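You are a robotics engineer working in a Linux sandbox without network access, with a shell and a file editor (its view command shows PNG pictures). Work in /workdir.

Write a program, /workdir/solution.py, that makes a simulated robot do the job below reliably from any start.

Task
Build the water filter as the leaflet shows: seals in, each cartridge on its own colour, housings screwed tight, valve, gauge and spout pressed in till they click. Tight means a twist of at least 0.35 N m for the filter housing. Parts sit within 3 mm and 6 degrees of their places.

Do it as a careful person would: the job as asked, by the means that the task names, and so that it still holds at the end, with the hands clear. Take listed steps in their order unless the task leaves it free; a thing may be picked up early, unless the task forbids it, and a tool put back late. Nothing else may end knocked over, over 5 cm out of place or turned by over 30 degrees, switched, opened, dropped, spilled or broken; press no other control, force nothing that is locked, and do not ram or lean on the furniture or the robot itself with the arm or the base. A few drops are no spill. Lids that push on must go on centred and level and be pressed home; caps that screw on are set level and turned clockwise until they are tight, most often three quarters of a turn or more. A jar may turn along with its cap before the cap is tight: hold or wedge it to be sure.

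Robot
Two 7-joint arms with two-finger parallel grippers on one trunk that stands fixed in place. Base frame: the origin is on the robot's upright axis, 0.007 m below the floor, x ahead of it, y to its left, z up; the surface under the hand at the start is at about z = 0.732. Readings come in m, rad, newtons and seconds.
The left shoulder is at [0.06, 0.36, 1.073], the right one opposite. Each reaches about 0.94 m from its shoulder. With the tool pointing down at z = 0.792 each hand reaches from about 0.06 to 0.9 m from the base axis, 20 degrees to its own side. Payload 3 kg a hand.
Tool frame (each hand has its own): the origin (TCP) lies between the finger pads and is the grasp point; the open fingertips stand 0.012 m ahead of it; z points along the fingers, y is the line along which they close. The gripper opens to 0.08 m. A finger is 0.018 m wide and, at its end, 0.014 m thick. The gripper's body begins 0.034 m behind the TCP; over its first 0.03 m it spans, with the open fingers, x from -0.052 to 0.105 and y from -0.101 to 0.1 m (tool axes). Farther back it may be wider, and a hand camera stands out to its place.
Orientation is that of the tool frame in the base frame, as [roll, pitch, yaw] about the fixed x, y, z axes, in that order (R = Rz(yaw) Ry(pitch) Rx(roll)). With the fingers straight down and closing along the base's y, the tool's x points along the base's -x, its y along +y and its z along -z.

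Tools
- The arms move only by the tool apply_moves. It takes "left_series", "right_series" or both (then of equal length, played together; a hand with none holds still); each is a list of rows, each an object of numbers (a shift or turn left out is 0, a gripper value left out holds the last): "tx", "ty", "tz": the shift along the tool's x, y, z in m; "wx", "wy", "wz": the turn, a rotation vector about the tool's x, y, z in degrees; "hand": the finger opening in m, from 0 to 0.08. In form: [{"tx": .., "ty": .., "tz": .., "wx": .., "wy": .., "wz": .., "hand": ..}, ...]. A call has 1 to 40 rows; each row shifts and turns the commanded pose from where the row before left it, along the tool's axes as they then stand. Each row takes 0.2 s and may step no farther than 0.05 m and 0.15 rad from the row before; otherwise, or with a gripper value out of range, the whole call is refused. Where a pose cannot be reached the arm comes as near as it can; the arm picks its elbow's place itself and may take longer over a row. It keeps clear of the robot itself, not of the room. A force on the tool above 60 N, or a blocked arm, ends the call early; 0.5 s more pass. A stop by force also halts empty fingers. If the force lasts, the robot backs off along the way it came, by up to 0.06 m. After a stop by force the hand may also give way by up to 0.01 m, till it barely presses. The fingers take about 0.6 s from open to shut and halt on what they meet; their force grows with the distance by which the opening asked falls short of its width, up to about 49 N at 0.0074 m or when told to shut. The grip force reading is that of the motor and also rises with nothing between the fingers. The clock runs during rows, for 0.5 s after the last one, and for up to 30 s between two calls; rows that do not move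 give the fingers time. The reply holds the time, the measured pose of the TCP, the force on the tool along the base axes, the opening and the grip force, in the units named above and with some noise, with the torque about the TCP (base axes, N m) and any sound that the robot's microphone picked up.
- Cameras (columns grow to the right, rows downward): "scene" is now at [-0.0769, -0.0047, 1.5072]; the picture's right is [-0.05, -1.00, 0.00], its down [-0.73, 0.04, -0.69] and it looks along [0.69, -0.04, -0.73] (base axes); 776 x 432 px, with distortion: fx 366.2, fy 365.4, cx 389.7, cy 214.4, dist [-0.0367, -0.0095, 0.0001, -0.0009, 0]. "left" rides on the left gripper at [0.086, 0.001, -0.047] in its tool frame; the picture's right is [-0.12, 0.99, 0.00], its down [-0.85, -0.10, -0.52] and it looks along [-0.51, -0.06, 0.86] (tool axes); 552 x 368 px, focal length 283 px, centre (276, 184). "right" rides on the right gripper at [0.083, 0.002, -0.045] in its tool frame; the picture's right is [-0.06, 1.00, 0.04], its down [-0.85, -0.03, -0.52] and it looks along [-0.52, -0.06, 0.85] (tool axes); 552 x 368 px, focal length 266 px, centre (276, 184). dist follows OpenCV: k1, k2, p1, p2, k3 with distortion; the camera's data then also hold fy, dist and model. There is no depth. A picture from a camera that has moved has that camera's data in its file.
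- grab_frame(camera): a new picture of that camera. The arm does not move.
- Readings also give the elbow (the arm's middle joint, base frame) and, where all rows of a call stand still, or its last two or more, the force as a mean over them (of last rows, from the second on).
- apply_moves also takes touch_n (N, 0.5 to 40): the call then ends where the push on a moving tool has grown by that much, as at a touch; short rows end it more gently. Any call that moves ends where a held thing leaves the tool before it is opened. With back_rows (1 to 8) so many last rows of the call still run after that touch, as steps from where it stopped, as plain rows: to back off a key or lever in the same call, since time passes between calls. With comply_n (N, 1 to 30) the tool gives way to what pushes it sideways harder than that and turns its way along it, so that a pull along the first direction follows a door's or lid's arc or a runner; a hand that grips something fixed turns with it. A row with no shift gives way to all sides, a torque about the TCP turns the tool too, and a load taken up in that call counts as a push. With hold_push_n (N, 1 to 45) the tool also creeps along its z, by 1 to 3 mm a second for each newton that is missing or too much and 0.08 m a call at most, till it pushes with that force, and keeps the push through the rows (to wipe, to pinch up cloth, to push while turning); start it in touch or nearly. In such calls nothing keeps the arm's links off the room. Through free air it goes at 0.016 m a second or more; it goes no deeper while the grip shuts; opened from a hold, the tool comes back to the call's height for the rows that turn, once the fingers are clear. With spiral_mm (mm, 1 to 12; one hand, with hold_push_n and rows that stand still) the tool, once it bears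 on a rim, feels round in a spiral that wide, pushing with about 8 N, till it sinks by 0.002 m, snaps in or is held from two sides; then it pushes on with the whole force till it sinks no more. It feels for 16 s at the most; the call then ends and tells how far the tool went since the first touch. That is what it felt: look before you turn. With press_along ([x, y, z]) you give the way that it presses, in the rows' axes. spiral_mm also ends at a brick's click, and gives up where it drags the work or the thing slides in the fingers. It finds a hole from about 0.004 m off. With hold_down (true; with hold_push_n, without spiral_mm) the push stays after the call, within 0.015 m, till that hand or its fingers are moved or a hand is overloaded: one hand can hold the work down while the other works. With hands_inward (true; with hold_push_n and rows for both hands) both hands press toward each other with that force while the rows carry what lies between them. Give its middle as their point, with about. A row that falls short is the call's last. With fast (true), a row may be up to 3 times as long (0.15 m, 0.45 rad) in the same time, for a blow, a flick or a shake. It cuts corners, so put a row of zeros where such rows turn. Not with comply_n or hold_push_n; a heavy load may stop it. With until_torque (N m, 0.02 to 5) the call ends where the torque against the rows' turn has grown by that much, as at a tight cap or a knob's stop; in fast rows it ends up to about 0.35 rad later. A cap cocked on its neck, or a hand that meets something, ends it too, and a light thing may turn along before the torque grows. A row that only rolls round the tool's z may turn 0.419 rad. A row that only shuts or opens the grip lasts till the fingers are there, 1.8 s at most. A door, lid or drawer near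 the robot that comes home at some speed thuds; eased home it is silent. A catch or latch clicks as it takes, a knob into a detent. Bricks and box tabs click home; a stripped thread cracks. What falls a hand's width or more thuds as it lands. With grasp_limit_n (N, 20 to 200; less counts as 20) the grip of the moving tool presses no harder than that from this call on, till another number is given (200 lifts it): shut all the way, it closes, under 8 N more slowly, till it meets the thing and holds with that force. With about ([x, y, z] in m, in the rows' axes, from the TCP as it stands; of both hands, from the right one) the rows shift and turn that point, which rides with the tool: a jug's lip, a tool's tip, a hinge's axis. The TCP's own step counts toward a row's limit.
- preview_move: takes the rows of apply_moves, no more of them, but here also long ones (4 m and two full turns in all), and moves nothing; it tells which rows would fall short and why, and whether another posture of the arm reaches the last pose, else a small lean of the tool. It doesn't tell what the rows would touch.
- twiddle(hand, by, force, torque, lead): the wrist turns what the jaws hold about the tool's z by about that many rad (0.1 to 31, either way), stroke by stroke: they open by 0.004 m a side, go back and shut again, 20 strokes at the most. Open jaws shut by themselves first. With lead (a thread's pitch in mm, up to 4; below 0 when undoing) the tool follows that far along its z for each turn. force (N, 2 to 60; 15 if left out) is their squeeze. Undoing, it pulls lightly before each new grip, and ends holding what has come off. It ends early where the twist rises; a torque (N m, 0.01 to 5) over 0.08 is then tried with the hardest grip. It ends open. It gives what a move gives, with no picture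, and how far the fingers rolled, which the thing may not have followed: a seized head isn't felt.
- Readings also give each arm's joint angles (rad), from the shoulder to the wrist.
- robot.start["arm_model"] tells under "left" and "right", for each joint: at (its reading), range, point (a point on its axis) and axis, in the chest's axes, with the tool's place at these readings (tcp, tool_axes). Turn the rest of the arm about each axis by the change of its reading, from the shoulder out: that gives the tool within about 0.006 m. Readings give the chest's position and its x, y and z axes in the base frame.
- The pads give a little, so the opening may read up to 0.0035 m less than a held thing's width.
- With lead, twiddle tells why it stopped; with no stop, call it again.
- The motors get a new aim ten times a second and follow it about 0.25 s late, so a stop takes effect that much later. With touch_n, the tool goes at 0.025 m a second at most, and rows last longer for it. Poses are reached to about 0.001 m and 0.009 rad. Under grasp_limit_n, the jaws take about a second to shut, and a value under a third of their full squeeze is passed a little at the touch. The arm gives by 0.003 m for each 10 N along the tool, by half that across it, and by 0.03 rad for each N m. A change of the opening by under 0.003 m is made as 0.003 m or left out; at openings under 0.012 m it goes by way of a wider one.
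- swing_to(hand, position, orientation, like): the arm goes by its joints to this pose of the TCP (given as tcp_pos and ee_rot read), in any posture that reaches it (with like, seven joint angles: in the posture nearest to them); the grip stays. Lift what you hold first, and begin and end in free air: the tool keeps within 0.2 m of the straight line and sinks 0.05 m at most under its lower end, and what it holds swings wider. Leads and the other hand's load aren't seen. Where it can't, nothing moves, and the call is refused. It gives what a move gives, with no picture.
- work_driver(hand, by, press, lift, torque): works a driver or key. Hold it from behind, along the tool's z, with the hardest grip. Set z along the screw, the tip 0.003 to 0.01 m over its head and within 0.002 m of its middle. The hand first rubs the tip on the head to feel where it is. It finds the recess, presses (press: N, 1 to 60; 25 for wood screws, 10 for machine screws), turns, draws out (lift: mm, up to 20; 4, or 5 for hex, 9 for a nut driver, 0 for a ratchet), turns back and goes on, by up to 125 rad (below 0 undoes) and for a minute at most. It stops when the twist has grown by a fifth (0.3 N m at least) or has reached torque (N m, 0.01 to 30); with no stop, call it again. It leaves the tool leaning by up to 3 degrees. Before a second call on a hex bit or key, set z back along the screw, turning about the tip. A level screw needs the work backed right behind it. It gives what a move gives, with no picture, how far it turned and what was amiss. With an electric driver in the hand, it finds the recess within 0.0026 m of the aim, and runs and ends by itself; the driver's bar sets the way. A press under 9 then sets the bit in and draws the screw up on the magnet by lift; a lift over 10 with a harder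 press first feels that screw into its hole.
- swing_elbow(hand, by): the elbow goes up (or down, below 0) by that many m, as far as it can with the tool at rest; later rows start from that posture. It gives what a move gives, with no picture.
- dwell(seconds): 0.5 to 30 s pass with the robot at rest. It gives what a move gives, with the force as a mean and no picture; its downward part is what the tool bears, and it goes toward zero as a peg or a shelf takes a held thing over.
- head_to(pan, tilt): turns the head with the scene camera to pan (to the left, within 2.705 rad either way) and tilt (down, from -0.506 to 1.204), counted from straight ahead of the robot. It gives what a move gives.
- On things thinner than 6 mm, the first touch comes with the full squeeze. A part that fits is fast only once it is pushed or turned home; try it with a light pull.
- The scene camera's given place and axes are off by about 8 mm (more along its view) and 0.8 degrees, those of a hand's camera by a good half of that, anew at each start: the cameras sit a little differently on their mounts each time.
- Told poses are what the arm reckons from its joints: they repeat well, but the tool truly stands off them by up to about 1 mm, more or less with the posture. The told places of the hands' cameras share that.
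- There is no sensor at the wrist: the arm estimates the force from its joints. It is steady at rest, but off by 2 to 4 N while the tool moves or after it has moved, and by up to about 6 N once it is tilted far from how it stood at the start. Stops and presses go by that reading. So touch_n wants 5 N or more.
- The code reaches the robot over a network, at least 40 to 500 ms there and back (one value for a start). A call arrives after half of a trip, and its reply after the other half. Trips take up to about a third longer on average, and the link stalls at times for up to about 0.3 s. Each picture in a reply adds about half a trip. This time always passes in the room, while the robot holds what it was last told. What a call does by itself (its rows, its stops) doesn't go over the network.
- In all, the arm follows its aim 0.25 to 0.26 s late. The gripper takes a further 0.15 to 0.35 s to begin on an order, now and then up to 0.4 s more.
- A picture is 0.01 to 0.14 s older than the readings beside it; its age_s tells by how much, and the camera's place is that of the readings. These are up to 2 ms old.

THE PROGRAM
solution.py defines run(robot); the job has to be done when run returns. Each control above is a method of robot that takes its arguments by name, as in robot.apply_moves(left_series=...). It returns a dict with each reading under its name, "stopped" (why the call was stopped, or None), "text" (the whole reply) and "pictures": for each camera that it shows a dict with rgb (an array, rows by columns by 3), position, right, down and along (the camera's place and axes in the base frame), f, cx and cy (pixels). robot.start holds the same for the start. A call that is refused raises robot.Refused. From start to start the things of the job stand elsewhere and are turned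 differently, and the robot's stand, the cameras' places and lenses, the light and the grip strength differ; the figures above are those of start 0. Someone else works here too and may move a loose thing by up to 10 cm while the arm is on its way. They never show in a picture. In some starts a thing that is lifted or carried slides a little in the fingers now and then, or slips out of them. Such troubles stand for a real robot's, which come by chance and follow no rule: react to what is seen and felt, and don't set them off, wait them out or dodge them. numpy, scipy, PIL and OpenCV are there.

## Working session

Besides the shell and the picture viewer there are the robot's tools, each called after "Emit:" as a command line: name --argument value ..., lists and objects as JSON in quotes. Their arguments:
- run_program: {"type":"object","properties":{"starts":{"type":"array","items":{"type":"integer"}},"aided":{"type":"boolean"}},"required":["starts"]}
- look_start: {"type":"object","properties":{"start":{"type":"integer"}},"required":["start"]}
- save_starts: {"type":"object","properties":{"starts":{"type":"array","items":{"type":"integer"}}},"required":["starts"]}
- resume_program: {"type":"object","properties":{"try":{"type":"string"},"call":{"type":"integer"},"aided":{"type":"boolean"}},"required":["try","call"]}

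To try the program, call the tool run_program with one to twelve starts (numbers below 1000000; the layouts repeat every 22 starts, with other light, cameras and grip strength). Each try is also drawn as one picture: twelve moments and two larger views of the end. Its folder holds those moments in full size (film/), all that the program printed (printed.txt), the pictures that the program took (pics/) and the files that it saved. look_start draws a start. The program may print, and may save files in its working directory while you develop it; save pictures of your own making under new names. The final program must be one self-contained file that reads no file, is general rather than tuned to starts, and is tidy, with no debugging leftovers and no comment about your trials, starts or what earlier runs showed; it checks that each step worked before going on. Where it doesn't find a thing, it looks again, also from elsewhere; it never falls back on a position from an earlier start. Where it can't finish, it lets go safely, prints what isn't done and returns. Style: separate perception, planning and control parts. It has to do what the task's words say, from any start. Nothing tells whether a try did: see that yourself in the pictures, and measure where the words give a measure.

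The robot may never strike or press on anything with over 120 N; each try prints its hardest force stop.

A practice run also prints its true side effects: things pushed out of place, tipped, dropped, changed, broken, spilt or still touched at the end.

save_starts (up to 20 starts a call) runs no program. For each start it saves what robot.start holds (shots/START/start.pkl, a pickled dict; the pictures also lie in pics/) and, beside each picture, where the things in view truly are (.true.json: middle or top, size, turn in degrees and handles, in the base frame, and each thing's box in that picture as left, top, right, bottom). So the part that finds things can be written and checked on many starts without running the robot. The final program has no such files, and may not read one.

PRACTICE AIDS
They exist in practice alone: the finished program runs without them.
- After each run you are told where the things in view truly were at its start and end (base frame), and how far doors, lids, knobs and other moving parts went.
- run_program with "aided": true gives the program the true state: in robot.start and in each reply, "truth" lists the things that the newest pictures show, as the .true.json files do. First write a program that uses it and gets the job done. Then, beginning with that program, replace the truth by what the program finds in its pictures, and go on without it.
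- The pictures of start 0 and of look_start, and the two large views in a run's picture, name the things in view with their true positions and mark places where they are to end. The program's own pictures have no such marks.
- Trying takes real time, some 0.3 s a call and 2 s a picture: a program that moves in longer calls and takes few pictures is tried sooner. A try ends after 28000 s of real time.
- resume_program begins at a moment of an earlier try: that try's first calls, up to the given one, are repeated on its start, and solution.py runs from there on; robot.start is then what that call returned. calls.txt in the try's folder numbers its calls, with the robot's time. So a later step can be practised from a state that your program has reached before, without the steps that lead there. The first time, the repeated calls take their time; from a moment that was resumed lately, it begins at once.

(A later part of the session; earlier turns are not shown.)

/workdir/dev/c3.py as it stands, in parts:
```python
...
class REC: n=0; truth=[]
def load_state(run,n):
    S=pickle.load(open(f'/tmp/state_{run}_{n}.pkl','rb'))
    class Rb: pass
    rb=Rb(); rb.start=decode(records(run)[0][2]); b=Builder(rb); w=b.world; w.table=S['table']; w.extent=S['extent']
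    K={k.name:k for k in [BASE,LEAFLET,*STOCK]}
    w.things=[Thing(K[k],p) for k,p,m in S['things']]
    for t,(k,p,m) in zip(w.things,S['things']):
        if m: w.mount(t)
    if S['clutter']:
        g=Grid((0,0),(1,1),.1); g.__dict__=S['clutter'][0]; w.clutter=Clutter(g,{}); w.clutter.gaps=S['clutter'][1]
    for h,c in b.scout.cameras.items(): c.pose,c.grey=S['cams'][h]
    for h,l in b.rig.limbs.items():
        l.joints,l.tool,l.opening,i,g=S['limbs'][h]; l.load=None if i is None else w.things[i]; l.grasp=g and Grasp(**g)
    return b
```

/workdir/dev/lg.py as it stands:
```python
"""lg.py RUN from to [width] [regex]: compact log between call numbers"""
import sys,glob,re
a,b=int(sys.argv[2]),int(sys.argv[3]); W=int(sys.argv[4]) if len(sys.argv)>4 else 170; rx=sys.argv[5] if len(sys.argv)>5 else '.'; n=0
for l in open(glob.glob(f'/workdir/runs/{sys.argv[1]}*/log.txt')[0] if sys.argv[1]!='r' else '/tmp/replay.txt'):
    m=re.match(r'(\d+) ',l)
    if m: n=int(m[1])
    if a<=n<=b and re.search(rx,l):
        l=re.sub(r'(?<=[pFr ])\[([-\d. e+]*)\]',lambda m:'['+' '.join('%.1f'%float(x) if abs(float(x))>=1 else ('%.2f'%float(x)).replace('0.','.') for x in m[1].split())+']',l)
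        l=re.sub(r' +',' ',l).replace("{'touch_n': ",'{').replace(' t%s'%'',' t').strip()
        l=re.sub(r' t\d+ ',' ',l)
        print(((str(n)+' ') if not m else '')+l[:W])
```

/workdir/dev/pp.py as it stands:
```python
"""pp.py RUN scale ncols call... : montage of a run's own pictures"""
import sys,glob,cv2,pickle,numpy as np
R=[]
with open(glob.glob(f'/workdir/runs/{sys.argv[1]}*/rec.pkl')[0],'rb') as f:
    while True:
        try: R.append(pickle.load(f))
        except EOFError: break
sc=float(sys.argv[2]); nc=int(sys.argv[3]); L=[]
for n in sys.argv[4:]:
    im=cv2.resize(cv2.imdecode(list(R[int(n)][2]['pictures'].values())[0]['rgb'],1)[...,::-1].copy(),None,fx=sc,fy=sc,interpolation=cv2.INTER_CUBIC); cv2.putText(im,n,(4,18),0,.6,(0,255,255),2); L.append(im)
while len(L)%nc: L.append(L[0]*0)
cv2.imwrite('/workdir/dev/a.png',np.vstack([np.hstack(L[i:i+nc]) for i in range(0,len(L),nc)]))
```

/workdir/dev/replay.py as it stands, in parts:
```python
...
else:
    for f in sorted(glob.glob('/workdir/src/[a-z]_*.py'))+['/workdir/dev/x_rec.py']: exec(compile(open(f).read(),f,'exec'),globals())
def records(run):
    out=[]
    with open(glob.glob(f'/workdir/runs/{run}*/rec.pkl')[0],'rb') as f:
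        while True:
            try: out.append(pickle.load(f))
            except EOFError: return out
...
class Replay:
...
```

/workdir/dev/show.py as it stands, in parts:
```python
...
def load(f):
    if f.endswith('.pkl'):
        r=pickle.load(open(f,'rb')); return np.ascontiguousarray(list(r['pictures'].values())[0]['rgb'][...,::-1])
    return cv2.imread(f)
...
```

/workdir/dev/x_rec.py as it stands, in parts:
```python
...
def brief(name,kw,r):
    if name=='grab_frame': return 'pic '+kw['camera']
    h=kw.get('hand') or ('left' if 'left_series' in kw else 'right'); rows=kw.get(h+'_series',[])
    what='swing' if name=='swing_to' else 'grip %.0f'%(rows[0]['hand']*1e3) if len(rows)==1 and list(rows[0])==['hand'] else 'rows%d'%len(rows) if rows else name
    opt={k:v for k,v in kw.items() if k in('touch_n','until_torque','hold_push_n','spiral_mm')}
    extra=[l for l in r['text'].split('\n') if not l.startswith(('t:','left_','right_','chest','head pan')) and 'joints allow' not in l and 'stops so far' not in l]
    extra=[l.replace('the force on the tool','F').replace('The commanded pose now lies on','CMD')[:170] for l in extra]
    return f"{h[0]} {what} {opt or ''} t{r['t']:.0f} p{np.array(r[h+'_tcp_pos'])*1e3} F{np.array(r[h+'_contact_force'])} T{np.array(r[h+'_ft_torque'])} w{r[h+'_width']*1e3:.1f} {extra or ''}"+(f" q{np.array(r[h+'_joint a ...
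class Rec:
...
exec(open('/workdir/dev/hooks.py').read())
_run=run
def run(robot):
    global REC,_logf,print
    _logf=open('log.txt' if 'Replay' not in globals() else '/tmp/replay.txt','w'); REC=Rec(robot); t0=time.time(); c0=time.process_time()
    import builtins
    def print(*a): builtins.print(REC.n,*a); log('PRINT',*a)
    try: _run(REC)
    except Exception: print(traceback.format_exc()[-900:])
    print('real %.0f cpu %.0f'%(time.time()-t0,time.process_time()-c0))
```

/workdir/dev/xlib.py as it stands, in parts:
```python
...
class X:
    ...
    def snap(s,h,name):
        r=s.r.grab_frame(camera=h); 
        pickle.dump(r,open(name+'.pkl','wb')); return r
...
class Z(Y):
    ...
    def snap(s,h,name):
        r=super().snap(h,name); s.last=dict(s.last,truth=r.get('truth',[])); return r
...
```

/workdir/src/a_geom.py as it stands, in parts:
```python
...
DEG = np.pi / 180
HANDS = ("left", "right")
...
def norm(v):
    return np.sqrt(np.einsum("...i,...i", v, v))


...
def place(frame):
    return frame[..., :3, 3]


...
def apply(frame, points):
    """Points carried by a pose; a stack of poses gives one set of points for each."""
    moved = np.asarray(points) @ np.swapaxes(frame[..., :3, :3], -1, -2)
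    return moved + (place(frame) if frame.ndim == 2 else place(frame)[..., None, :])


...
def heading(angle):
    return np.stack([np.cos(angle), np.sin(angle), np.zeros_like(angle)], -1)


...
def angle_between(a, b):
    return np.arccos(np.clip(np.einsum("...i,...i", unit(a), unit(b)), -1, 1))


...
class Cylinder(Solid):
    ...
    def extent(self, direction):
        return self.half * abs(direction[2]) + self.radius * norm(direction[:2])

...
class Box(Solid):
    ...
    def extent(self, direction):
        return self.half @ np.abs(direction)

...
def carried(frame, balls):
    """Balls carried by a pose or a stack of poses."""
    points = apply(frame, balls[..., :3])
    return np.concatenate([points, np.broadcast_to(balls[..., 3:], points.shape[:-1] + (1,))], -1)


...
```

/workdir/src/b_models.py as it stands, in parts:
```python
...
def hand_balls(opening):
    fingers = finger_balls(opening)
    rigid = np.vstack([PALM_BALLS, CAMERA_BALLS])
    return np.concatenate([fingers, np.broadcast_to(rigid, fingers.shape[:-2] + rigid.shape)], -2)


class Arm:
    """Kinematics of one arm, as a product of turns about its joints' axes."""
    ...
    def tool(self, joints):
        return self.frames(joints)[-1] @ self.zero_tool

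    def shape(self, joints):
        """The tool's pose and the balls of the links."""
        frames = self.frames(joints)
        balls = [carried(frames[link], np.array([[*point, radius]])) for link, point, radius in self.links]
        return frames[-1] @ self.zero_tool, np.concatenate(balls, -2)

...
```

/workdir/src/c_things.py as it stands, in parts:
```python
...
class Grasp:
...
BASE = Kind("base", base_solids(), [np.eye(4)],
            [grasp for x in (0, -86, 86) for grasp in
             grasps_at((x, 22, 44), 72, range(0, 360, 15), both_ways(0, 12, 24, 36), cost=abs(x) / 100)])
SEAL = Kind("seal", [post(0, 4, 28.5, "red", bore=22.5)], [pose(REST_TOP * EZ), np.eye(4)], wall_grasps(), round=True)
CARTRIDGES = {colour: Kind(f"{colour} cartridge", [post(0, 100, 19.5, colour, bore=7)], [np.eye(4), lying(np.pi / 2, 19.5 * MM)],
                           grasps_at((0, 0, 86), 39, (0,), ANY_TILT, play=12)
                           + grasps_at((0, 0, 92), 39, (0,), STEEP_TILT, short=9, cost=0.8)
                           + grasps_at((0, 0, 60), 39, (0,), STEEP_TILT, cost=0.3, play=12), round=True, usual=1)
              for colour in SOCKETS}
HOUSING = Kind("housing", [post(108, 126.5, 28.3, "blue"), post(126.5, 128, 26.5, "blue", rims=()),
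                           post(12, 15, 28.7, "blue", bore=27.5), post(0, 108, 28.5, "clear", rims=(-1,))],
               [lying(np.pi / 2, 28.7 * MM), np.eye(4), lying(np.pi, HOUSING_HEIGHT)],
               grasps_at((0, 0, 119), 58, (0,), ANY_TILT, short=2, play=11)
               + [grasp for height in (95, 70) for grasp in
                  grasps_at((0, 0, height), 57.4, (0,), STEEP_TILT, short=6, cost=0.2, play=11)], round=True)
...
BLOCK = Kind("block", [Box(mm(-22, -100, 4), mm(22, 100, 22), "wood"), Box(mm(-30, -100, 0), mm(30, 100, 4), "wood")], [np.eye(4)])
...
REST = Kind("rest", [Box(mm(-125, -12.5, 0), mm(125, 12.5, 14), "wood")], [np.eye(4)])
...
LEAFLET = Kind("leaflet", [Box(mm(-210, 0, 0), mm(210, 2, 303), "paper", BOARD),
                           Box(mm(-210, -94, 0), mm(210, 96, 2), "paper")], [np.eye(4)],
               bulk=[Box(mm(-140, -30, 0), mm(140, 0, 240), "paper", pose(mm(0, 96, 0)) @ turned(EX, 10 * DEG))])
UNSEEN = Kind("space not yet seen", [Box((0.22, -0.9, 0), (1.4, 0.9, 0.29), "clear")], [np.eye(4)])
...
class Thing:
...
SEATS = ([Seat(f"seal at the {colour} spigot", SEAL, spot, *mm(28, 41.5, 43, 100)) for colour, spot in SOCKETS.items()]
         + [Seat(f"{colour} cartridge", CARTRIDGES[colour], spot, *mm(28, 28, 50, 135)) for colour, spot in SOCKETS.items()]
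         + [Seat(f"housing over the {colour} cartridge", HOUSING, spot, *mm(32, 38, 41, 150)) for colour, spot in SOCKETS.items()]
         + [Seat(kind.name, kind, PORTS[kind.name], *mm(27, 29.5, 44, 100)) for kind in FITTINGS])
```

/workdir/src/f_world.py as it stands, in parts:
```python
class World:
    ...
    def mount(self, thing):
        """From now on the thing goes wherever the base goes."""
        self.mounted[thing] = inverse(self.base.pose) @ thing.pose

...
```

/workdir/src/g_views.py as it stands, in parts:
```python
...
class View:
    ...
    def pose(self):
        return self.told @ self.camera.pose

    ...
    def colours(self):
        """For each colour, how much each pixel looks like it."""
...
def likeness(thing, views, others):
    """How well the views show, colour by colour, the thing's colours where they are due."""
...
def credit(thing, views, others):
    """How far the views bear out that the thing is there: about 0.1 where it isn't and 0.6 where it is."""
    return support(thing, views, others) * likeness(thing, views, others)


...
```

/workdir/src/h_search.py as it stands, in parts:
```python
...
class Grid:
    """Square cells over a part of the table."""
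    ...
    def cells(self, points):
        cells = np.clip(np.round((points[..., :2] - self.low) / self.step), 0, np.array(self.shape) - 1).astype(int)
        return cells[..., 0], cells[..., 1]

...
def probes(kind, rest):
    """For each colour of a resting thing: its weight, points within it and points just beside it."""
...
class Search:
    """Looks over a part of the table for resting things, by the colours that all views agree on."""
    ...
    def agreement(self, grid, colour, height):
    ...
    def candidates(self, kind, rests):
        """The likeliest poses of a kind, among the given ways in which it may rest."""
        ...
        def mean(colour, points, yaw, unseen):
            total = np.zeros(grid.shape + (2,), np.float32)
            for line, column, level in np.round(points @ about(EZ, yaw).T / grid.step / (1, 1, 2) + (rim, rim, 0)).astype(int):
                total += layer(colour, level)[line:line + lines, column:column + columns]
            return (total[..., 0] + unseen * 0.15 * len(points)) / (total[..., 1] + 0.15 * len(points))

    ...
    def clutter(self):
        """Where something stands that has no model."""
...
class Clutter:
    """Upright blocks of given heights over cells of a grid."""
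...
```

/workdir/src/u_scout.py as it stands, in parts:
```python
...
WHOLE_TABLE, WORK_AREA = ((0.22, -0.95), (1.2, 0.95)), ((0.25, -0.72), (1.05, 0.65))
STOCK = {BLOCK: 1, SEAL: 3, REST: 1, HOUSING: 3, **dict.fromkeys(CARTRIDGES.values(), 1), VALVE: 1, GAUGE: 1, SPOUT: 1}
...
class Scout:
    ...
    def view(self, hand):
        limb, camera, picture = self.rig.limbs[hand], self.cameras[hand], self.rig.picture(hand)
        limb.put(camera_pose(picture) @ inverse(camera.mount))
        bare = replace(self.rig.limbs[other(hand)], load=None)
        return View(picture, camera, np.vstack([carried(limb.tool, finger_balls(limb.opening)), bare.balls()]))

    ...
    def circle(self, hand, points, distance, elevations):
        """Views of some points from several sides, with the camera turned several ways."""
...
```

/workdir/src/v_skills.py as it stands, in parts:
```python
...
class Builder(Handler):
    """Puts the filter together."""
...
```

```bash
cd /workdir && export OMP_NUM_THREADS=1; cat > /tmp/t2.py <<'E'
exec(open('/workdir/dev/c3.py').read())
for run in ('033_start22','033_start23','033_start25','033_start26','032_start24'):
    R=records(run); arms={h:Arm(R[0][2],h) for h in HANDS}; last=R[0][2]; D=[]
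    for i,(n,k,r) in enumerate(R):
        if isinstance(r,str) or n=='grab_frame': continue
        if n=='swing_to':
            h=k['hand']; a=arms[h]; q0=np.array(last[h+'_joint angles']); q1=np.array(r[h+'_joint angles']); g=np.array(k['like'])
            s=np.linspace(0,1,11)[:,None]; hb=hand_balls(.08)
            dev=norm(carried(a.tool(q0+s*(q1-q0)),hb)[...,:3]-carried(a.tool(q0+s*(g-q0)),hb)[...,:3]).max()
            ldev=norm(a.shape(q1)[1][:,:3]-a.shape(g)[1][:,:3]).max()
            D.append((np.abs(q1-g).max(),dev,ldev))
            if np.abs(q1-g).max()>.35: print(run,i,h,'like',g,'got',q1,'dev %.0f link %.0f'%(dev*1e3,ldev*1e3),'dt %.1f'%(r['t']-last['t']))
        last=r
    print(run,len(D),np.percentile(np.array(D)*(1,1e3,1e3),(50,90,99),axis=0).T)
E
python /tmp/t2.py
```

```text
033_start22 189 [[0.02 0.05 0.12]
 [1.4  2.24 3.66]
 [2.16 4.99 7.82]]
033_start23 594 right like [0.23 0.55 0.26 2.1  1.12 1.18 0.56] got [ 0.62  0.54  0.04  1.96 -0.03  1.12  0.02] dev 200 link 155 dt 4.5
033_start23 270 [[0.02 0.05 0.11]
 [1.34 2.28 3.55]
 [2.05 4.46 7.74]]
033_start25 185 [[ 0.02  0.05  0.19]
 [ 1.37  2.4   4.59]
 [ 2.03  5.37 15.62]]
033_start26 189 [[0.02 0.06 0.1 ]
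 [1.33 2.2  6.26]
 [2.11 4.86 9.13]]
032_start24 195 [[0.02 0.05 0.16]
 [1.32 2.05 4.26]
 [1.97 5.52 8.51]]
```

```bash
cd /workdir && export OMP_NUM_THREADS=1; cat > /tmp/t3.py <<'E'
exec(open('/workdir/dev/c3.py').read())
import collections,re
C=collections.Counter()
for run in ('033_start22','033_start23','033_start25','033_start26','032_start24'):
    R=records(run); last=R[0][2]; D=[]
    for i,(n,k,r) in enumerate(R):
        if n=='swing_to' and isinstance(r,str): print(run,i,r[:300],np.array(last[k['hand']+'_joint angles']),np.array(k['like']))
        if isinstance(r,str) or n=='grab_frame': continue
        if n=='swing_to':
            for l in r['text'].split('\n'):
                if not l.startswith(('t:','left_','right_','chest','head pan')): C[re.sub(r'-?[\d.]+','#',l)[:260]]+=1
            h=k['hand']; d=np.abs(np.array(last[h+'_joint angles'])-k['like'])
            if R[i-1][0]=='swing_to' and R[i-1][1]['hand']==h: D.append((*d,r['t']-last['t']))
        last=r
    if run=='033_start23': print(R[594][2]['text']); print(np.array(D)[:25])
for k,v in C.most_common(8): print(v,k)
E
python /tmp/t3.py
```

```text
033_start22 391 it found no way there; nothing moved [-0.47  0.44  0.45  2.31  1.13  0.78  0.98] [-0.03  0.22  0.81  2.04  0.75  0.81 -1.7 ]
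t: 1281.8
left_tcp_pos: [0.3, 0.5006, 1.1565]
left_ee_rot: [-3.14, 0.003, 1.941]
left_contact_force: [-1.6, -0.6, -0.5]
left_ft_torque: [0.05, -0.19, -0.01]
left_width: 0.0475
left_grip_force: 0.1
left_joint angles: [-0.258, -0.939, -0.192, 2.613, -0.152, 1.463, -1.557]
left_elbow: [-0.1442, 0.3221, 1.3251]
right_tcp_pos: [0.4645, -0.0441, 0.8197]
right_ee_rot: [-3.138, -0.474, -2.48]
right_contact_force: [-1.9, -2.6, 0.4]
right_ft_torque: [0.25, -0.15, -0.27]
right_width: 0.0318
right_grip_force: 60.4
right_joint angles: [0.621, 0.539, 0.045, 1.958, -0.028, 1.119, 0.021]
right_elbow: [0.2481, -0.221, 1.3017]
chest position: [0.0001, 0.0002, 1.0732]
chest axes: [[1.0, 0.0, 0.0], [0.0, 1.0, -0.0002], [0.0, 0.0002, 1.0]]
head pan, tilt: [0.044, 0.845]
stops so far: 1, the hardest at 60 N
stopped (right hand): the force on the tool passed its limit at 60 N (the readings are from after the stop); the commanded pose is now the measured one
[[0.03 0.06 0.11 0.02 0.14 0.58 1.19 2.5 ]
 [0.2  0.83 0.49 0.51 0.13 0.17 0.18 2.4 ]
 [0.03 0.33 0.01 0.43 0.01 0.21 0.08 1.7 ]
 [0.22 0.1  0.03 0.28 0.24 0.4  0.1  1.5 ]
 [0.24 0.8  0.46 0.61 0.15 0.03 0.46 3.  ]
 [0.19 0.76 0.42 0.58 0.15 0.17 0.06 2.2 ]
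 [0.05 0.29 0.42 0.47 0.11 0.04 0.04 2.5 ]
 [0.09 0.11 0.34 0.16 0.13 0.13 0.68 1.9 ]
 [0.12 0.2  0.15 0.14 0.02 0.34 1.05 2.5 ]
 [0.09 0.11 0.01 0.09 0.47 0.34 0.01 1.6 ]
 [0.04 0.37 0.1  0.27 0.13 0.5  1.69 3.2 ]
 [0.01 0.05 0.04 0.02 0.11 0.08 0.58 1.8 ]
 [0.05 0.02 0.11 0.18 0.59 0.25 0.52 1.8 ]
 [0.07 0.02 0.23 0.08 0.14 0.23 0.42 1.5 ]
 [0.27 0.12 0.21 0.15 0.66 0.23 0.38 1.9 ]
 [0.2  0.68 0.43 0.28 0.01 0.35 0.38 2.2 ]
 [0.21 0.17 0.22 0.08 0.42 0.03 1.22 2.5 ]
 [0.25 0.01 0.2  0.04 0.03 0.01 0.58 2.5 ]
 [0.38 0.76 0.16 0.65 0.09 0.19 0.02 2.3 ]
 [0.22 0.67 0.4  0.28 0.03 0.35 0.39 2.2 ]
 [0.14 0.13 0.19 0.   0.35 0.07 1.83 3.4 ]
 [0.43 0.   0.3  0.03 0.07 0.21 1.21 2.6 ]
 [0.21 0.67 0.42 0.29 0.02 0.35 0.46 2.  ]
 [0.04 0.22 0.22 0.12 0.36 0.06 0.53 1.7 ]
 [0.1  0.1  0.39 0.08 0.1  0.16 1.05 2.6 ]]
227 stops so far: #, the hardest at # N
1 stopped (right hand): the force on the tool passed its limit at # N (the readings are from after the stop); the commanded pose is now the measured one
```

```bash
cd /workdir && export OMP_NUM_THREADS=1; cat > /tmp/t3.py <<'E'
exec(open('/workdir/dev/c3.py').read())
D=[]
for run in ('033_start22','033_start23','033_start25','033_start26','032_start24','029','031','030','028'):
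    try: R=records(run)
    except Exception: continue
    if 'arm_model' not in R[0][2]: continue
    last=R[0][2]; arms={h:Arm(R[0][2],h) for h in HANDS}
    for i,(n,k,r) in enumerate(R):
        if n=='grab_frame': continue
        if n=='swing_to':
            h=k['hand']; q0=np.array(last[h+'_joint angles']); g=np.array(k['like']); d=np.abs(q0-g); T=arms[h].tool(q0+np.linspace(0,1,21)[:,None]*(g-q0))
            up=T[:,2,:3]; a0=angle_between(up,up[0])/DEG; a1=angle_between(up,up[-1])/DEG
            held=last[h+'_grip_force']>20 and last[h+'_width']>.002
            plen=norm(np.diff(place(T),axis=0)).sum()
            if isinstance(r,str): print(run,i,'REFUSED held',held,'dq',d,'tilt total %.0f max from start %.0f  excess %.0f'%(a0[-1],a0.max(),(a0+a1).max()-a0[-1])); continue
            D.append((run,i,held,R[i-1][0]=='swing_to',d.max(),plen,a0[-1],a0.max(),(a0+a1).max()-a0[-1],r['t']-last['t']))
        if not isinstance(r,str): last=r
for d in D:
    if d[2] and (d[8]>12 or d[4]>2): print(d[:4],'dq %.2f len %.2f tilt %.0f max %.0f excess %.0f dt %.1f'%d[4:])
X=np.array([d[4:] for d in D if d[3] and not d[2]]); e=X[:,-1]-(0.9+np.maximum(X[:,0]/.75,X[:,1]/.25)); print(np.percentile(e,(1,10,50,90,99,100)),len(X), X[np.argsort(-X[:,4])[:6]])
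E
python /tmp/t3.py
```

```text
033_start22 391 REFUSED held True dq [0.44 0.21 0.37 0.27 0.38 0.03 2.68] tilt total 90 max from start 93  excess 45
('033_start22', 157, True, True) dq 1.93 len 0.26 tilt 37 max 37 excess 13 dt 3.5
('033_start22', 259, True, True) dq 2.48 len 0.66 tilt 75 max 75 excess 9 dt 4.2
('033_start22', 328, True, False) dq 2.81 len 0.27 tilt 90 max 90 excess 34 dt 5.5
('033_start22', 580, True, False) dq 1.54 len 0.28 tilt 56 max 56 excess 13 dt 3.6
('033_start22', 654, True, False) dq 2.02 len 0.49 tilt 14 max 14 excess 3 dt 3.7
('033_start23', 594, True, False) dq 3.23 len 0.19 tilt 90 max 90 excess 35 dt 4.5
('033_start23', 596, True, False) dq 3.13 len 0.16 tilt 51 max 51 excess 20 dt 12.5
('033_start23', 650, True, False) dq 3.64 len 0.21 tilt 90 max 90 excess 33 dt 6.8
('033_start25', 57, True, False) dq 2.48 len 0.22 tilt 0 max 0 excess 1 dt 4.4
('033_start25', 86, True, False) dq 2.53 len 0.20 tilt 0 max 0 excess 0 dt 4.3
('033_start25', 171, True, False) dq 2.76 len 0.40 tilt 0 max 23 excess 45 dt 4.6
('032_start24', 329, True, False) dq 1.44 len 0.50 tilt 59 max 59 excess 12 dt 3.7
('032_start24', 390, True, False) dq 2.55 len 0.37 tilt 87 max 87 excess 22 dt 5.2
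('032_start24', 456, True, False) dq 3.49 len 0.23 tilt 0 max 12 excess 24 dt 5.5
('032_start24', 543, True, False) dq 2.39 len 0.25 tilt 56 max 56 excess 2 dt 4.4
('032_start24', 544, True, True) dq 2.40 len 0.22 tilt 55 max 55 excess 3 dt 4.1
('029', 97, True, False) dq 3.56 len 0.35 tilt 90 max 90 excess 46 dt 8.6
('031', 148, True, False) dq 1.94 len 0.36 tilt 66 max 66 excess 25 dt 4.5
('031', 192, True, True) dq 2.03 len 0.50 tilt 14 max 14 excess 2 dt 4.0
[-0.71 -0.22  0.06  0.68  1.24  1.81] 451 [[ 3.39  0.39 51.01 51.01 31.43  6.1 ]
 [ 3.58  0.39 48.66 48.66 29.31  6.2 ]
 [ 3.37  0.42 44.65 44.65 28.53  6.1 ]
 [ 3.52  0.29 90.18 90.18 28.17  5.6 ]
 [ 3.    0.37 57.09 57.09 24.66  5.2 ]
 [ 2.72  0.43 63.36 63.36 24.32  4.9 ]]
```

```bash
cd /workdir && python dev/lg.py 033_start23 646 664 330 | grep -v "pic "; python dev/pp.py 033_start23 0.8 3 646 660 661 667 669 680
```

```text
646 refresh valve moved [3.6 .66 .00] 2.8deg sup 0.54 like 0.91 TE [-3.5 .63 -1.5] yaw 116.0 tilt 90
647 r rows2 {8.0} p[499.0 -167.3 731.9] F[-.90 -1.8 -.50] T[ 0.25 0.11 -0.33] w46.8
648 r grip 0 p[499.0 -167.3 731.9] F[-.70 -2.0 -1.3] T[ 0.26 0.12 -0.35] w31.9
649 r rows5 p[498.9 -167.1 802.3] F[-1.6 -3.1 -2.6] T[ 0.3 0.03 -0.36] w31.9
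650 r swing p[435.9 20.6 852.7] F[.50 2.6 -3.2] T[ 0.03 0.16 -0.16] w31.9 q[0.24 0.56 0.26 2.1 1.13 1.19 0.56]
651 l swing p[455.4 198.1 827.3] F[-1.0 -1.4 -.10] T[0.08 0.18 0.14] w47.5 q[ 0.1 0.43 -0.04 2.32 1. 1.24 -1.91]
653 refresh base moved [3.2 5.8 .00] 1.4deg sup 0.60 like 0.64 TE [-.25 -1.9 1.2] yaw 5.0 tilt 0
653 load slid [.40 2.3 1.3] r[5.9 -3.8 -6.4] in base [-109.7 -45.9 99.0] r[5.7 -3.4 -140.5] sup [.29 .56 .45 .20] d [.28 .14] TE [-2.8 -1.4 -1.3] yaw -134.0 tilt 0 | base 3.39 1.25] yaw 5.0 tilt 0
654 r swing p[470.2 -45.2 880.7] F[.80 5.6 -3.1] T[-0.03 0.34 0.09] w31.9 q[-0.11 0.51 0.44 2.17 1.08 1.19 0.65]
655 r swing p[432.9 20.3 852.8] F[1.4 3.0 -1.9] T[0.02 0.2 0.03] w31.9 q[-0.18 0.65 0.69 2.19 1.09 0.95 0.65]
656 l swing p[454.1 201.0 827.3] F[.20 -1.3 .40] T[ 0.11 0.1 -0.07] w47.5 q[ 0.1 0.43 -0.04 2.32 1. 1.24 -1.91]
658 refresh base moved [4.1 5.1 .00] 0.4deg sup 0.60 like 0.64 TE [-.52 -1.7 1.2] yaw 5.0 tilt 0
658 load slid [-.98 -.11 .60] r[.54 .28 .54] in base [-116.4 -43.8 99.1] r[-1.3 .12 -149.5] sup [.27 .58 .47 .20] d [.28 .14] TE [-1.7 -1.1 .02] yaw -144.0 tilt 6 | base 3.39 1.25] yaw 5.0 tilt 0
659 r rows3 {12.0} p[434.2 20.1 802.3] F[.60 4.8 -3.4] T[-0.03 0.23 0. ] w31.9
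661 refresh base moved [3.6 4.9 .00] 0.3deg sup 0.62 like 0.61 TE [-.39 -1.5 1.2] yaw 5.0 tilt 0
661 load slid [.14 .01 -.13] r[-.02 -.21 .12] in base [-114.4 -44.2 48.8] r[.05 .01 -150.1] sup [.41 .53 .46 .17] d [.28 .14] TE [-2.3 -.99 -.79] yaw -144.0 tilt 5 | base 3.02 1.25] yaw 5.0 tilt 0
662 r rows11 {8.0} p[434.8 19.9 798.2] F[1.5 4.7 -2.6] T[-0.07 0.26 0.04] w31.9 ["stopped in row 6 (right hand): F changed by as much as was asked; the commanded pose now lies on the row's line, as far along as the tool got"]
663 r rows8 {8.0} p[434.7 19.8 798.2] F[1.4 4.7 -2.9] T[-0.07 0.26 0.05] w31.9 ["stopped in row 3 (right hand): F changed by as much as was asked; the commanded pose now lies on the row's line, as far along as the tool got"]
664 r rows3 {'hold_push_n': 8, 'spiral_mm': 3.0} p[433.6 14.4 781.0] F[1.4 4.8 -.90] T[-0.16 0.25 0.09] w31.9 ['the right tool went since the first touch: [-0.0009, -0.0056, -0.0171]', 'stopped in row 3 (right hand): it sank and bears again, or is held from two sides; the commanded pose is now the measured one']Traceback (most recent call last):
  File "/workdir/dev/pp.py", line 10, in <module>
    im=cv2.resize(cv2.imdecode(list(R[int(n)][2]['pictures'].values())[0]['rgb'],1)[...,::-1].copy(),None,fx=sc,fy=sc,interpolation=cv2.INTER_CUBIC); cv2.putText(im,n,(4,18),0,.6,(0,255,255),2); L.append(im)
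                               ~~~~~~~~~~~~~~~~~~~~~~~~~~~~~~~~~~~~~~~^^^
IndexError: list index out of range
```

View /workdir/dev/a.png

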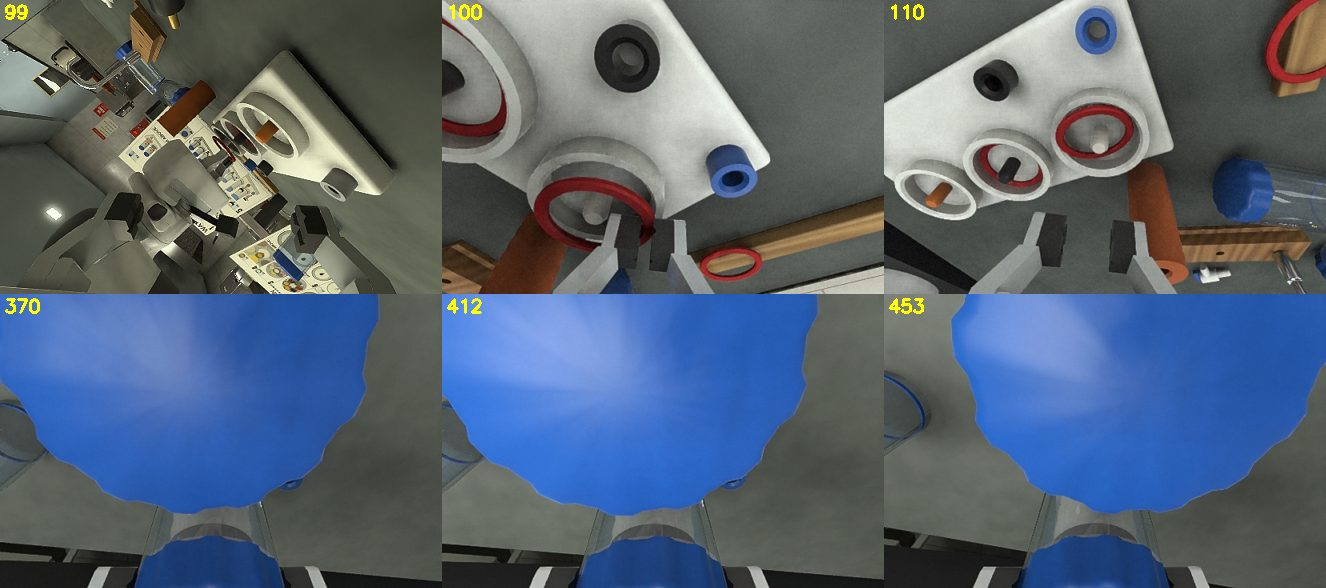

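```bash
cd /workdir && export OMP_NUM_THREADS=1; python - <<'E'
s=open('dev/pp.py').read()
s=s.replace("for n in sys.argv[4:]:\n","for n in sys.argv[4:]:\n    n=str(next(i for i in range(int(n),len(R)) if R[i][0]=='grab_frame'))\n")
open('dev/pp.py','w').write(s)
E
cat dev/hooks.py
```

```text
hook(Scout,'refresh',lambda s,b,r,t,views,**k: log('   refresh',t.kind.name,'moved',(t.middle-apply(b,t.kind.middle))*1e3,'%.1fdeg'%(gap(b,t.pose)[1]/DEG),'sup %.2f like %.2f'%(support(t,views,s.world.things),likeness(t,views,s.world.things)),rel(s.world.mounted[t]) if t in s.world.mounted else '',tr(t)),lambda s,t,*a,**k:t.pose)
def _ml(s,b,views,hand,*a,**k):
    l=s.rig.limbs[hand]; w=s.world
    if views: log('   load slid',rel(inverse(l.grasp.frame)@b),'in base',rel(inverse(w.base.pose)@l.load.pose),'sup',np.array([[support(t,[v],w.things) for v in views] for t in (l.load,w.base)]).ravel(),'d',np.array([norm(place(v.pose)-place(l.load.pose)) for v in views]),tr(l.load),'| base',tr(w.base)[8:])
hook(Scout,'measure_load',_ml,lambda s,hand,*a,**k:s.rig.limbs[hand].grasp.frame)
hook(Scout,'calibrate',lambda s,b,r,*a: log('   cams',[rel(c.pose) for c in s.cameras.values()],'table %.4f'%s.world.table,tr(s.world.base)))
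hook(Search,'best',lambda s,b,r,*a,**k: r and r[1] and log('   found',r[1].kind.name,'%.2f'%r[0],r[1].middle*1e3))
hook(Builder,'fill',None,lambda s,seat: log('=====',seat.name))
hook(Tactician,'pick',lambda s,b,r,*a: log('   pick',[h and '%s tilt %.0f w%.0f cost %.1f'%(h.hand,h.grasp.tilt/DEG,h.grasp.width*1e3,h.cost) for h in r]))
hook(Scout,'relocate',lambda s,b,r,t,*a: log('   relocate',t.kind.name,'moved',(t.middle-apply(b,t.kind.middle))*1e3,'%.1fdeg'%(gap(b,t.pose)[1]/DEG),tr(t)),lambda s,t,*a,**k:t.pose)
hook(Tactician,'stroke',lambda s,b,r,t,turn,*a: r and log('   stroke %.2f of %.2f %s tilt %.0f w%.0f cost %.1f'%(r[1],turn,r[0].hand,r[0].grasp.tilt/DEG,r[0].grasp.width*1e3,r[0].cost)))
hook(Search,'in_seat',lambda s,b,r,t: log('   in_seat %.2f'%r[0],rel(inverse(s.world.base.pose)@r[1].pose),tr(r[1])))
def draw(v,things,focus,others,r=200,span=.06):
    sc=float(np.clip(r/(span*v.focal/norm(focus-place(v.pose))),1,8)); c=v.project(focus)[0]; c=np.clip(c,0,[552,368])
    M=np.array([[sc,0,r-sc*c[0]],[0,sc,r-sc*c[1]]]); im=cv2.warpAffine(np.clip(v.rgb/v.camera.grey*95,0,255).astype(np.uint8)[...,::-1].copy(),M,(2*r,2*r),flags=cv2.INTER_CUBIC)
    for t in things:
        l=outline(t,place(v.pose),span/25,others); l=l[v.shows(l.points)]
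        for p in v.project(l.points)[0]@M[:,:2].T+M[:,2]:
            x,y=int(round(p[0])),int(round(p[1]))
            if 0<=x<2*r and 0<=y<2*r: im[y:y+2,x:x+2]=(0,255,0)
    cv2.putText(im,str(REC.n),(4,18),0,.6,(0,255,255),2); return im
SHEET=[]; DRAW=[int(x) for x in os.environ.get('DRAW','').split(',') if x]
def show(views,things,focus,others):
    if REC.n in DRAW:
        SHEET.extend(draw(v,things,focus,others,span=float(os.environ.get('SPAN',.06))) for v in views[:4]); L=SHEET+[SHEET[0]*0]*(-len(SHEET)%4 if len(SHEET)>4 else 0)
        cv2.imwrite('/workdir/dev/a.png',np.vstack([np.hstack(L[i:i+4]) for i in range(0,len(L),4)]))
hook(Scout,'measure_load',lambda s,b,v,hand,*a,**k: v and show(v,[s.rig.limbs[hand].load,s.world.base],place(s.rig.limbs[hand].load.pose),s.world.things))
hook(Scout,'refresh',lambda s,b,r,t,views,**k: (t.kind is not BASE or os.environ.get('BASE')) and show(views,[t,s.world.base],t.middle,s.world.things))
hook(Scout,'feel_table',lambda s,b,r: log('   table %.4f -> %.4f'%(b,s.world.table)),lambda s:s.world.table)
```

```bash
cd /workdir && export OMP_NUM_THREADS=1; mkdir -p data/states; cat > dev/snap.py <<'E'
STATES={}; _keep={}
_binit=Builder.__init__
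def _init(s,r): _binit(s,r); _keep['b']=s
Builder.__init__=_init
def snapshot(n):
    b=_keep.get('b')
    if not b: return
    w=b.world
    if _keep.get('c',0) is not w.clutter: _keep['c']=w.clutter; _keep['cd']=w.clutter and (w.clutter.grid.__dict__,{k:v.astype(np.float16) for k,v in w.clutter.gaps.items()})
    ix=lambda t: w.things.index(t) if t in w.things else None
    STATES[n]=dict(table=w.table,things=[(t.kind.name,t.pose,t in w.mounted) for t in w.things],clutter=_keep['cd'],extent=w.extent and w.extent.points,
        cams={h:(c.pose,c.grey) for h,c in b.scout.cameras.items()},aims=dict(b.rig.aims),parts={SEATS.index(s):ix(t) for s,t in b.parts.items() if s in SEATS},
        limbs={h:(l.joints,l.tool,l.opening,ix(l.load),l.grasp and dict(l.grasp.__dict__)) for h,l in b.rig.limbs.items()})
E
cat > dev/state.py <<'E'
"""state.py RUN: replays an old run's own program and stores the program's state before each call in data/states"""
import sys; __name__='x'; A=sys.argv[1:]; sys.argv.append('own')
exec(open('/workdir/dev/replay.py').read()); exec(open('/workdir/dev/snap.py').read())
class R2(Replay):
    def __getattr__(s,name):
        f=Replay.__getattr__(s,name)
        def g(**kw): snapshot(s.i); return f(**kw)
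        return g
try: run(R2(A[0]))
except End as e: print(e)
pickle.dump(STATES,open(f'/workdir/data/states/{A[0]}.pkl','wb'))
E
python - <<'E'
s=open('dev/x_rec.py').read()
s=s.replace("            s.n+=1\n","            snapshot(s.n); s.n+=1\n").replace("_run=run\n","exec(open('/workdir/dev/snap.py').read())\n_run=run\n").replace("    print('real","    if 'Replay' not in globals(): pickle.dump(STATES,open('states.pkl','wb'))\n    print('real")
open('dev/x_rec.py','w').write(s)
s=open('dev/c3.py').read()
s=s[:s.index('def load_state')]+'''from functools import lru_cache
records=lru_cache(4)(records)
@lru_cache(8)
def states(run): return pickle.load(open((glob.glob(f'/workdir/runs/{run}*/states.pkl')+[f'/workdir/data/states/{run}.pkl'])[0],'rb'))
def load_state(run,n,loose=False):
    """A builder as it was after call n, on a replay that goes on from there."""
    global REC,_logf
    S=states(run)[n]; rp=Replay(run); _logf=sys.stdout if os.environ.get('V') else open('/tmp/replay.txt','a'); REC=Rec(rp); b=Builder(REC); rp.i=REC.n=n
    w=b.world; w.table=S['table']; w.extent=None if S['extent'] is None else Delaunay(S['extent'])
    K={k.name:k for k in [BASE,LEAFLET,UNSEEN,*STOCK]}
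    w.things=[Thing(K[k],p) for k,p,m in S['things']]
    for t,(k,p,m) in zip(w.things,S['things']):
        if m: w.mount(t)
    if S['clutter']:
        g=Grid((0,0),(1,1),.1); g.__dict__=S['clutter'][0]; w.clutter=Clutter(g,{}); w.clutter.gaps={k:v.astype(float) for k,v in S['clutter'][1].items()}
    for h,c in b.scout.cameras.items(): c.pose,c.grey=S['cams'][h]
    b.rig.aims=dict(S['aims']); b.parts={SEATS[s]:w.things[t] for s,t in S['parts'].items() if t is not None}
    b.rig.reply=next(r[2] for r in rp.R[n::-1] if r[0]!='grab_frame' and not isinstance(r[2],str))
    for h,l in b.rig.limbs.items():
        l.joints,l.tool,l.opening,i,g=S['limbs'][h]; l.load=None if i is None else w.things[i]; l.grasp=g and Grasp(**{k:g[k] for k in ('frame','width','opening','cost')})
    return b
'''
open('dev/c3.py','w').write(s)
E
(for r in 033_start23 033_start22 033_start26; do python dev/state.py $r; done > /tmp/s1.txt 2>&1 &) ; (for r in 033_start25 032_start24; do python dev/state.py $r; done > /tmp/s2.txt 2>&1 &); python dev/pp.py 033_start23 1 2 660 661 667 669
```

```text
(no output)
```

View /workdir/dev/a.png

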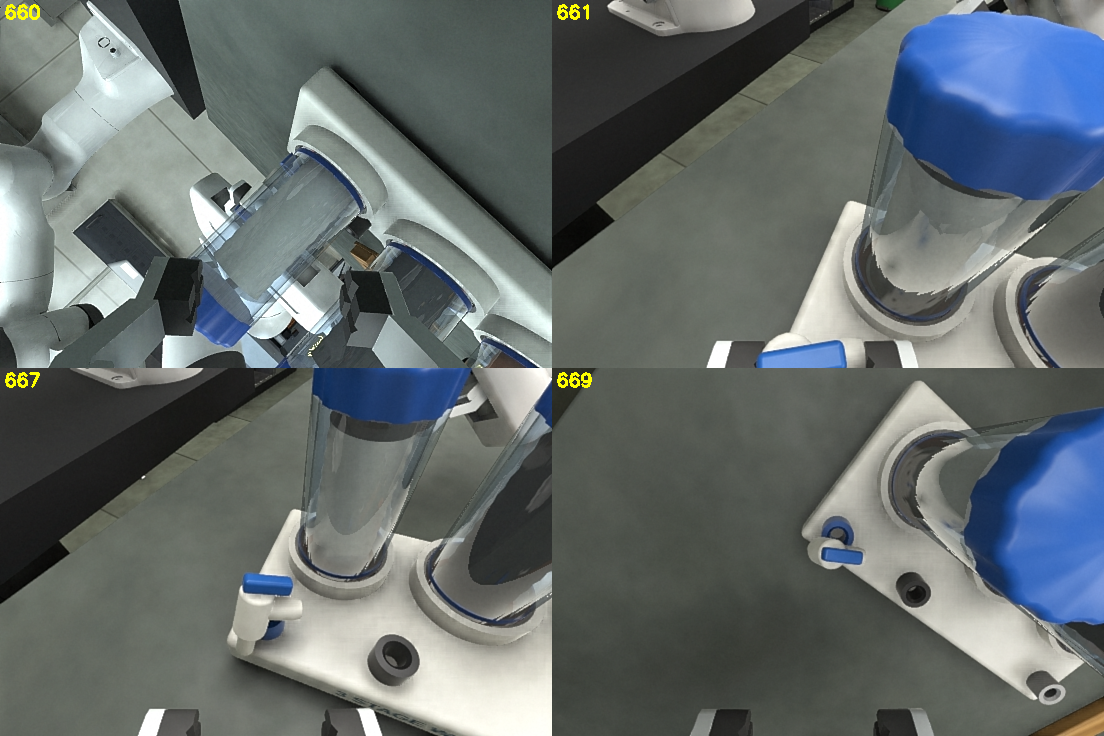

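```bash
cd /workdir && export OMP_NUM_THREADS=1; python dev/lg.py 033_start23 0 46 100 'pic|found' | tr '\n' ';' | cut -c1-2500;  python dev/pp.py 033_start23 0.7 3 5 7 9 11 13 135
```

```text
5 pic left;7 pic left;9 pic left;11 pic left;13 pic left;16 pic right;18 pic right;20 pic right;22 pic right;25 pic right;25 found leaflet 0.81 [969.1 141.8 849.0];25 found block 0.58 [687.8 -211.2 724.3];25 found seal 0.72 [770.0 2.9 732.8];25 found seal 0.69 [779.4 97.1 732.8];25 found seal 0.66 [792.2 174.8 732.8];25 found rest 0.67 [778.4 93.2 723.8];25 found housing 0.45 [432.5 264.8 787.2];25 found housing 0.37 [445.4 -195.9 745.5];25 found housing 0.35 [484.3 -105.0 745.5];25 found black cartridge 0.31 [582.2 551.6 766.8];25 found white cartridge 0.56 [665.0 291.5 766.8];25 found orange cartridge 0.74 [734.6 -67.2 766.8];25 found valve 0.50 [606.1 -248.4 725.8];25 found gauge 0.47 [848.3 -184.3 730.5];25 found spout 0.10 [919.1 278.1 724.8];25 found spout 0.21 [741.6 -264.5 796.0];25 found leaflet 0.25 [1042.7 629.8 849.0];27 pic right;29 pic right;31 pic right;35 pic left;37 pic left;39 pic left;46 found leaflet 0.78 [969.9 140.5 848.7];46 found block 0.59 [688.8 -211.8 724.0];46 found seal 0.54 [792.0 174.6 732.5];46 found seal 0.54 [779.2 97.0 732.5];46 found seal 0.50 [770.3 2.7 732.5];46 found rest 0.55 [778.7 93.1 723.5];46 found housing 0.39 [433.2 263.5 786.9];46 found housing 0.33 [444.9 -195.5 745.2];46 found housing 0.33 [484.3 -104.4 745.2];46 found black cartridge 0.08 [265.4 -479.0 766.5];46 found black cartridge 0.20 [372.2 -531.8 736.0];46 found white cartridge 0.51 [665.2 291.1 766.5];46 found orange cartridge 0.68 [735.3 -67.3 766.5];46 found valve 0.49 [605.7 -248.1 725.5];46 found gauge 0.45 [848.2 -185.0 730.2];46 found spout 0.09 [916.8 280.6 724.5];46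 found spout 0.27 [742.9 -266.0 795.7];46 found leaflet 0.78 [1006.1 648.5 848.7];46 pick ['left tilt 0 w6 cost 0.1', None];
```

View /workdir/dev/a.png

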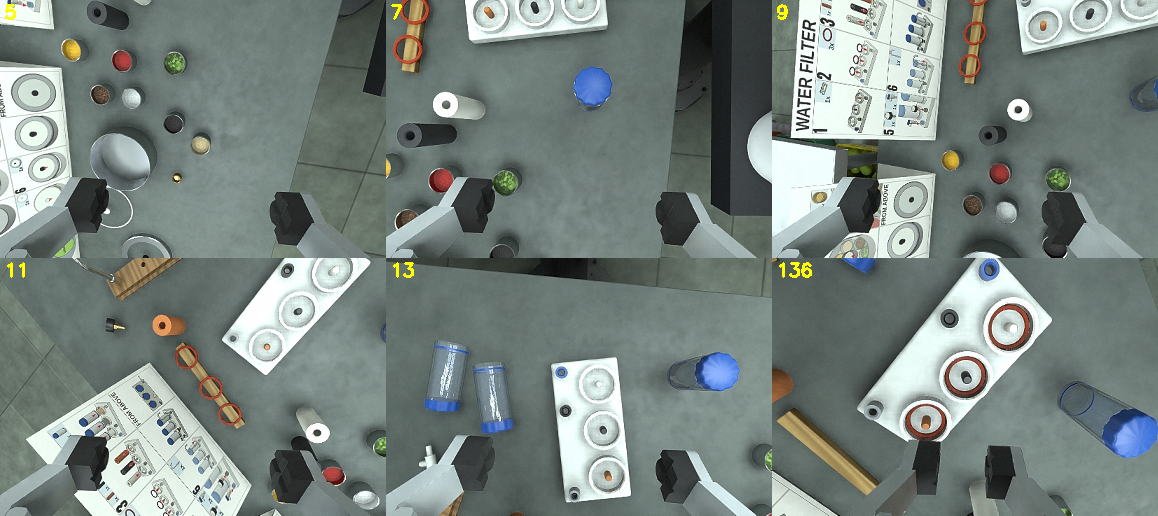

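```bash
cd /workdir && export OMP_NUM_THREADS=1; sleep 200; ls data/states; cat > /tmp/t4.py <<'E'
exec(open('/workdir/dev/c3.py').read())
def views_at(run,n,calls):
    b=load_state(run,n); R=records(run); out=[]
    for i in calls:
        if R[i][0]=='grab_frame':
            bb=load_state(run,i-1); bb.scout.cameras=b.scout.cameras; v=bb.scout.view(R[i][1]['camera']); v.truth=R[i][2].get('truth',[]); v.n=i; out.append(v)
    return load_state(run,n),out
b,V=views_at('033_start23',46,range(1,41)); w=b.world
w.things=[t for t in w.things if t.kind in (BASE,LEAFLET,BLOCK,SEAL,REST,HOUSING)]
s=Search(V,w,*WORK_AREA); k=CARTRIDGES['black']
for sc,t in s.candidates(k,[0]): print('%.2f'%sc,t.middle*1e3,'like %.2f'%likeness(t,V,w.things),any(map(t.overlaps,w.things)))
t=Thing(k,pose((.7245,.342,w.table))); print(likeness(t,V,w.things),credit(t,V,w.things))
ims=[np.dstack([v.colours['black'],v.colours['table'],np.minimum(d,1)*0])*255 for v,d in zip(V,s.depths)][:4]
cv2.imwrite('dev/a.png',cv2.resize(np.vstack([np.hstack(ims[:2]),np.hstack(ims[2:])]),None,fx=.8,fy=.8))
g=Grid(*WORK_AREA,k.grain); a=s.agreement(g,'table',w.table); ring=t.middle+1.4*k.reach*heading(circle(32)); x=a[g.cells(ring)].sum(0); print('on_top',x[0]/(x[1]+.15*32))
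for c,wt,i,o in probes(k,0):
    for P in (i,o):
        P=apply(t.pose,P); x=np.array([s.agreement(Grid(p,p+.01,.005),'black',p[2])[0,0] for p in P]); print(x.mean(0))
E
python /tmp/t4.py; python - <<'E'
s=open('/tmp/t4.py').read(); s=s[s.index('def views_at'):s.index('b,V=')]
open('/workdir/dev/c3.py','a').write(s)
E
```

```text
033_start25.pklTraceback (most recent call last):
  File "/tmp/t4.py", line 8, in <module>
    b,V=views_at('033_start23',46,range(1,41)); w=b.world
        ~~~~~~~~^^^^^^^^^^^^^^^^^^^^^^^^^^^^^^
  File "/tmp/t4.py", line 3, in views_at
    b=load_state(run,n); R=records(run); out=[]
  File "<string>", line 26, in load_state
  File "<string>", line 22, in states
FileNotFoundError: [Errno 2] No such file or directory: '/workdir/data/states/033_start23.pkl'
```

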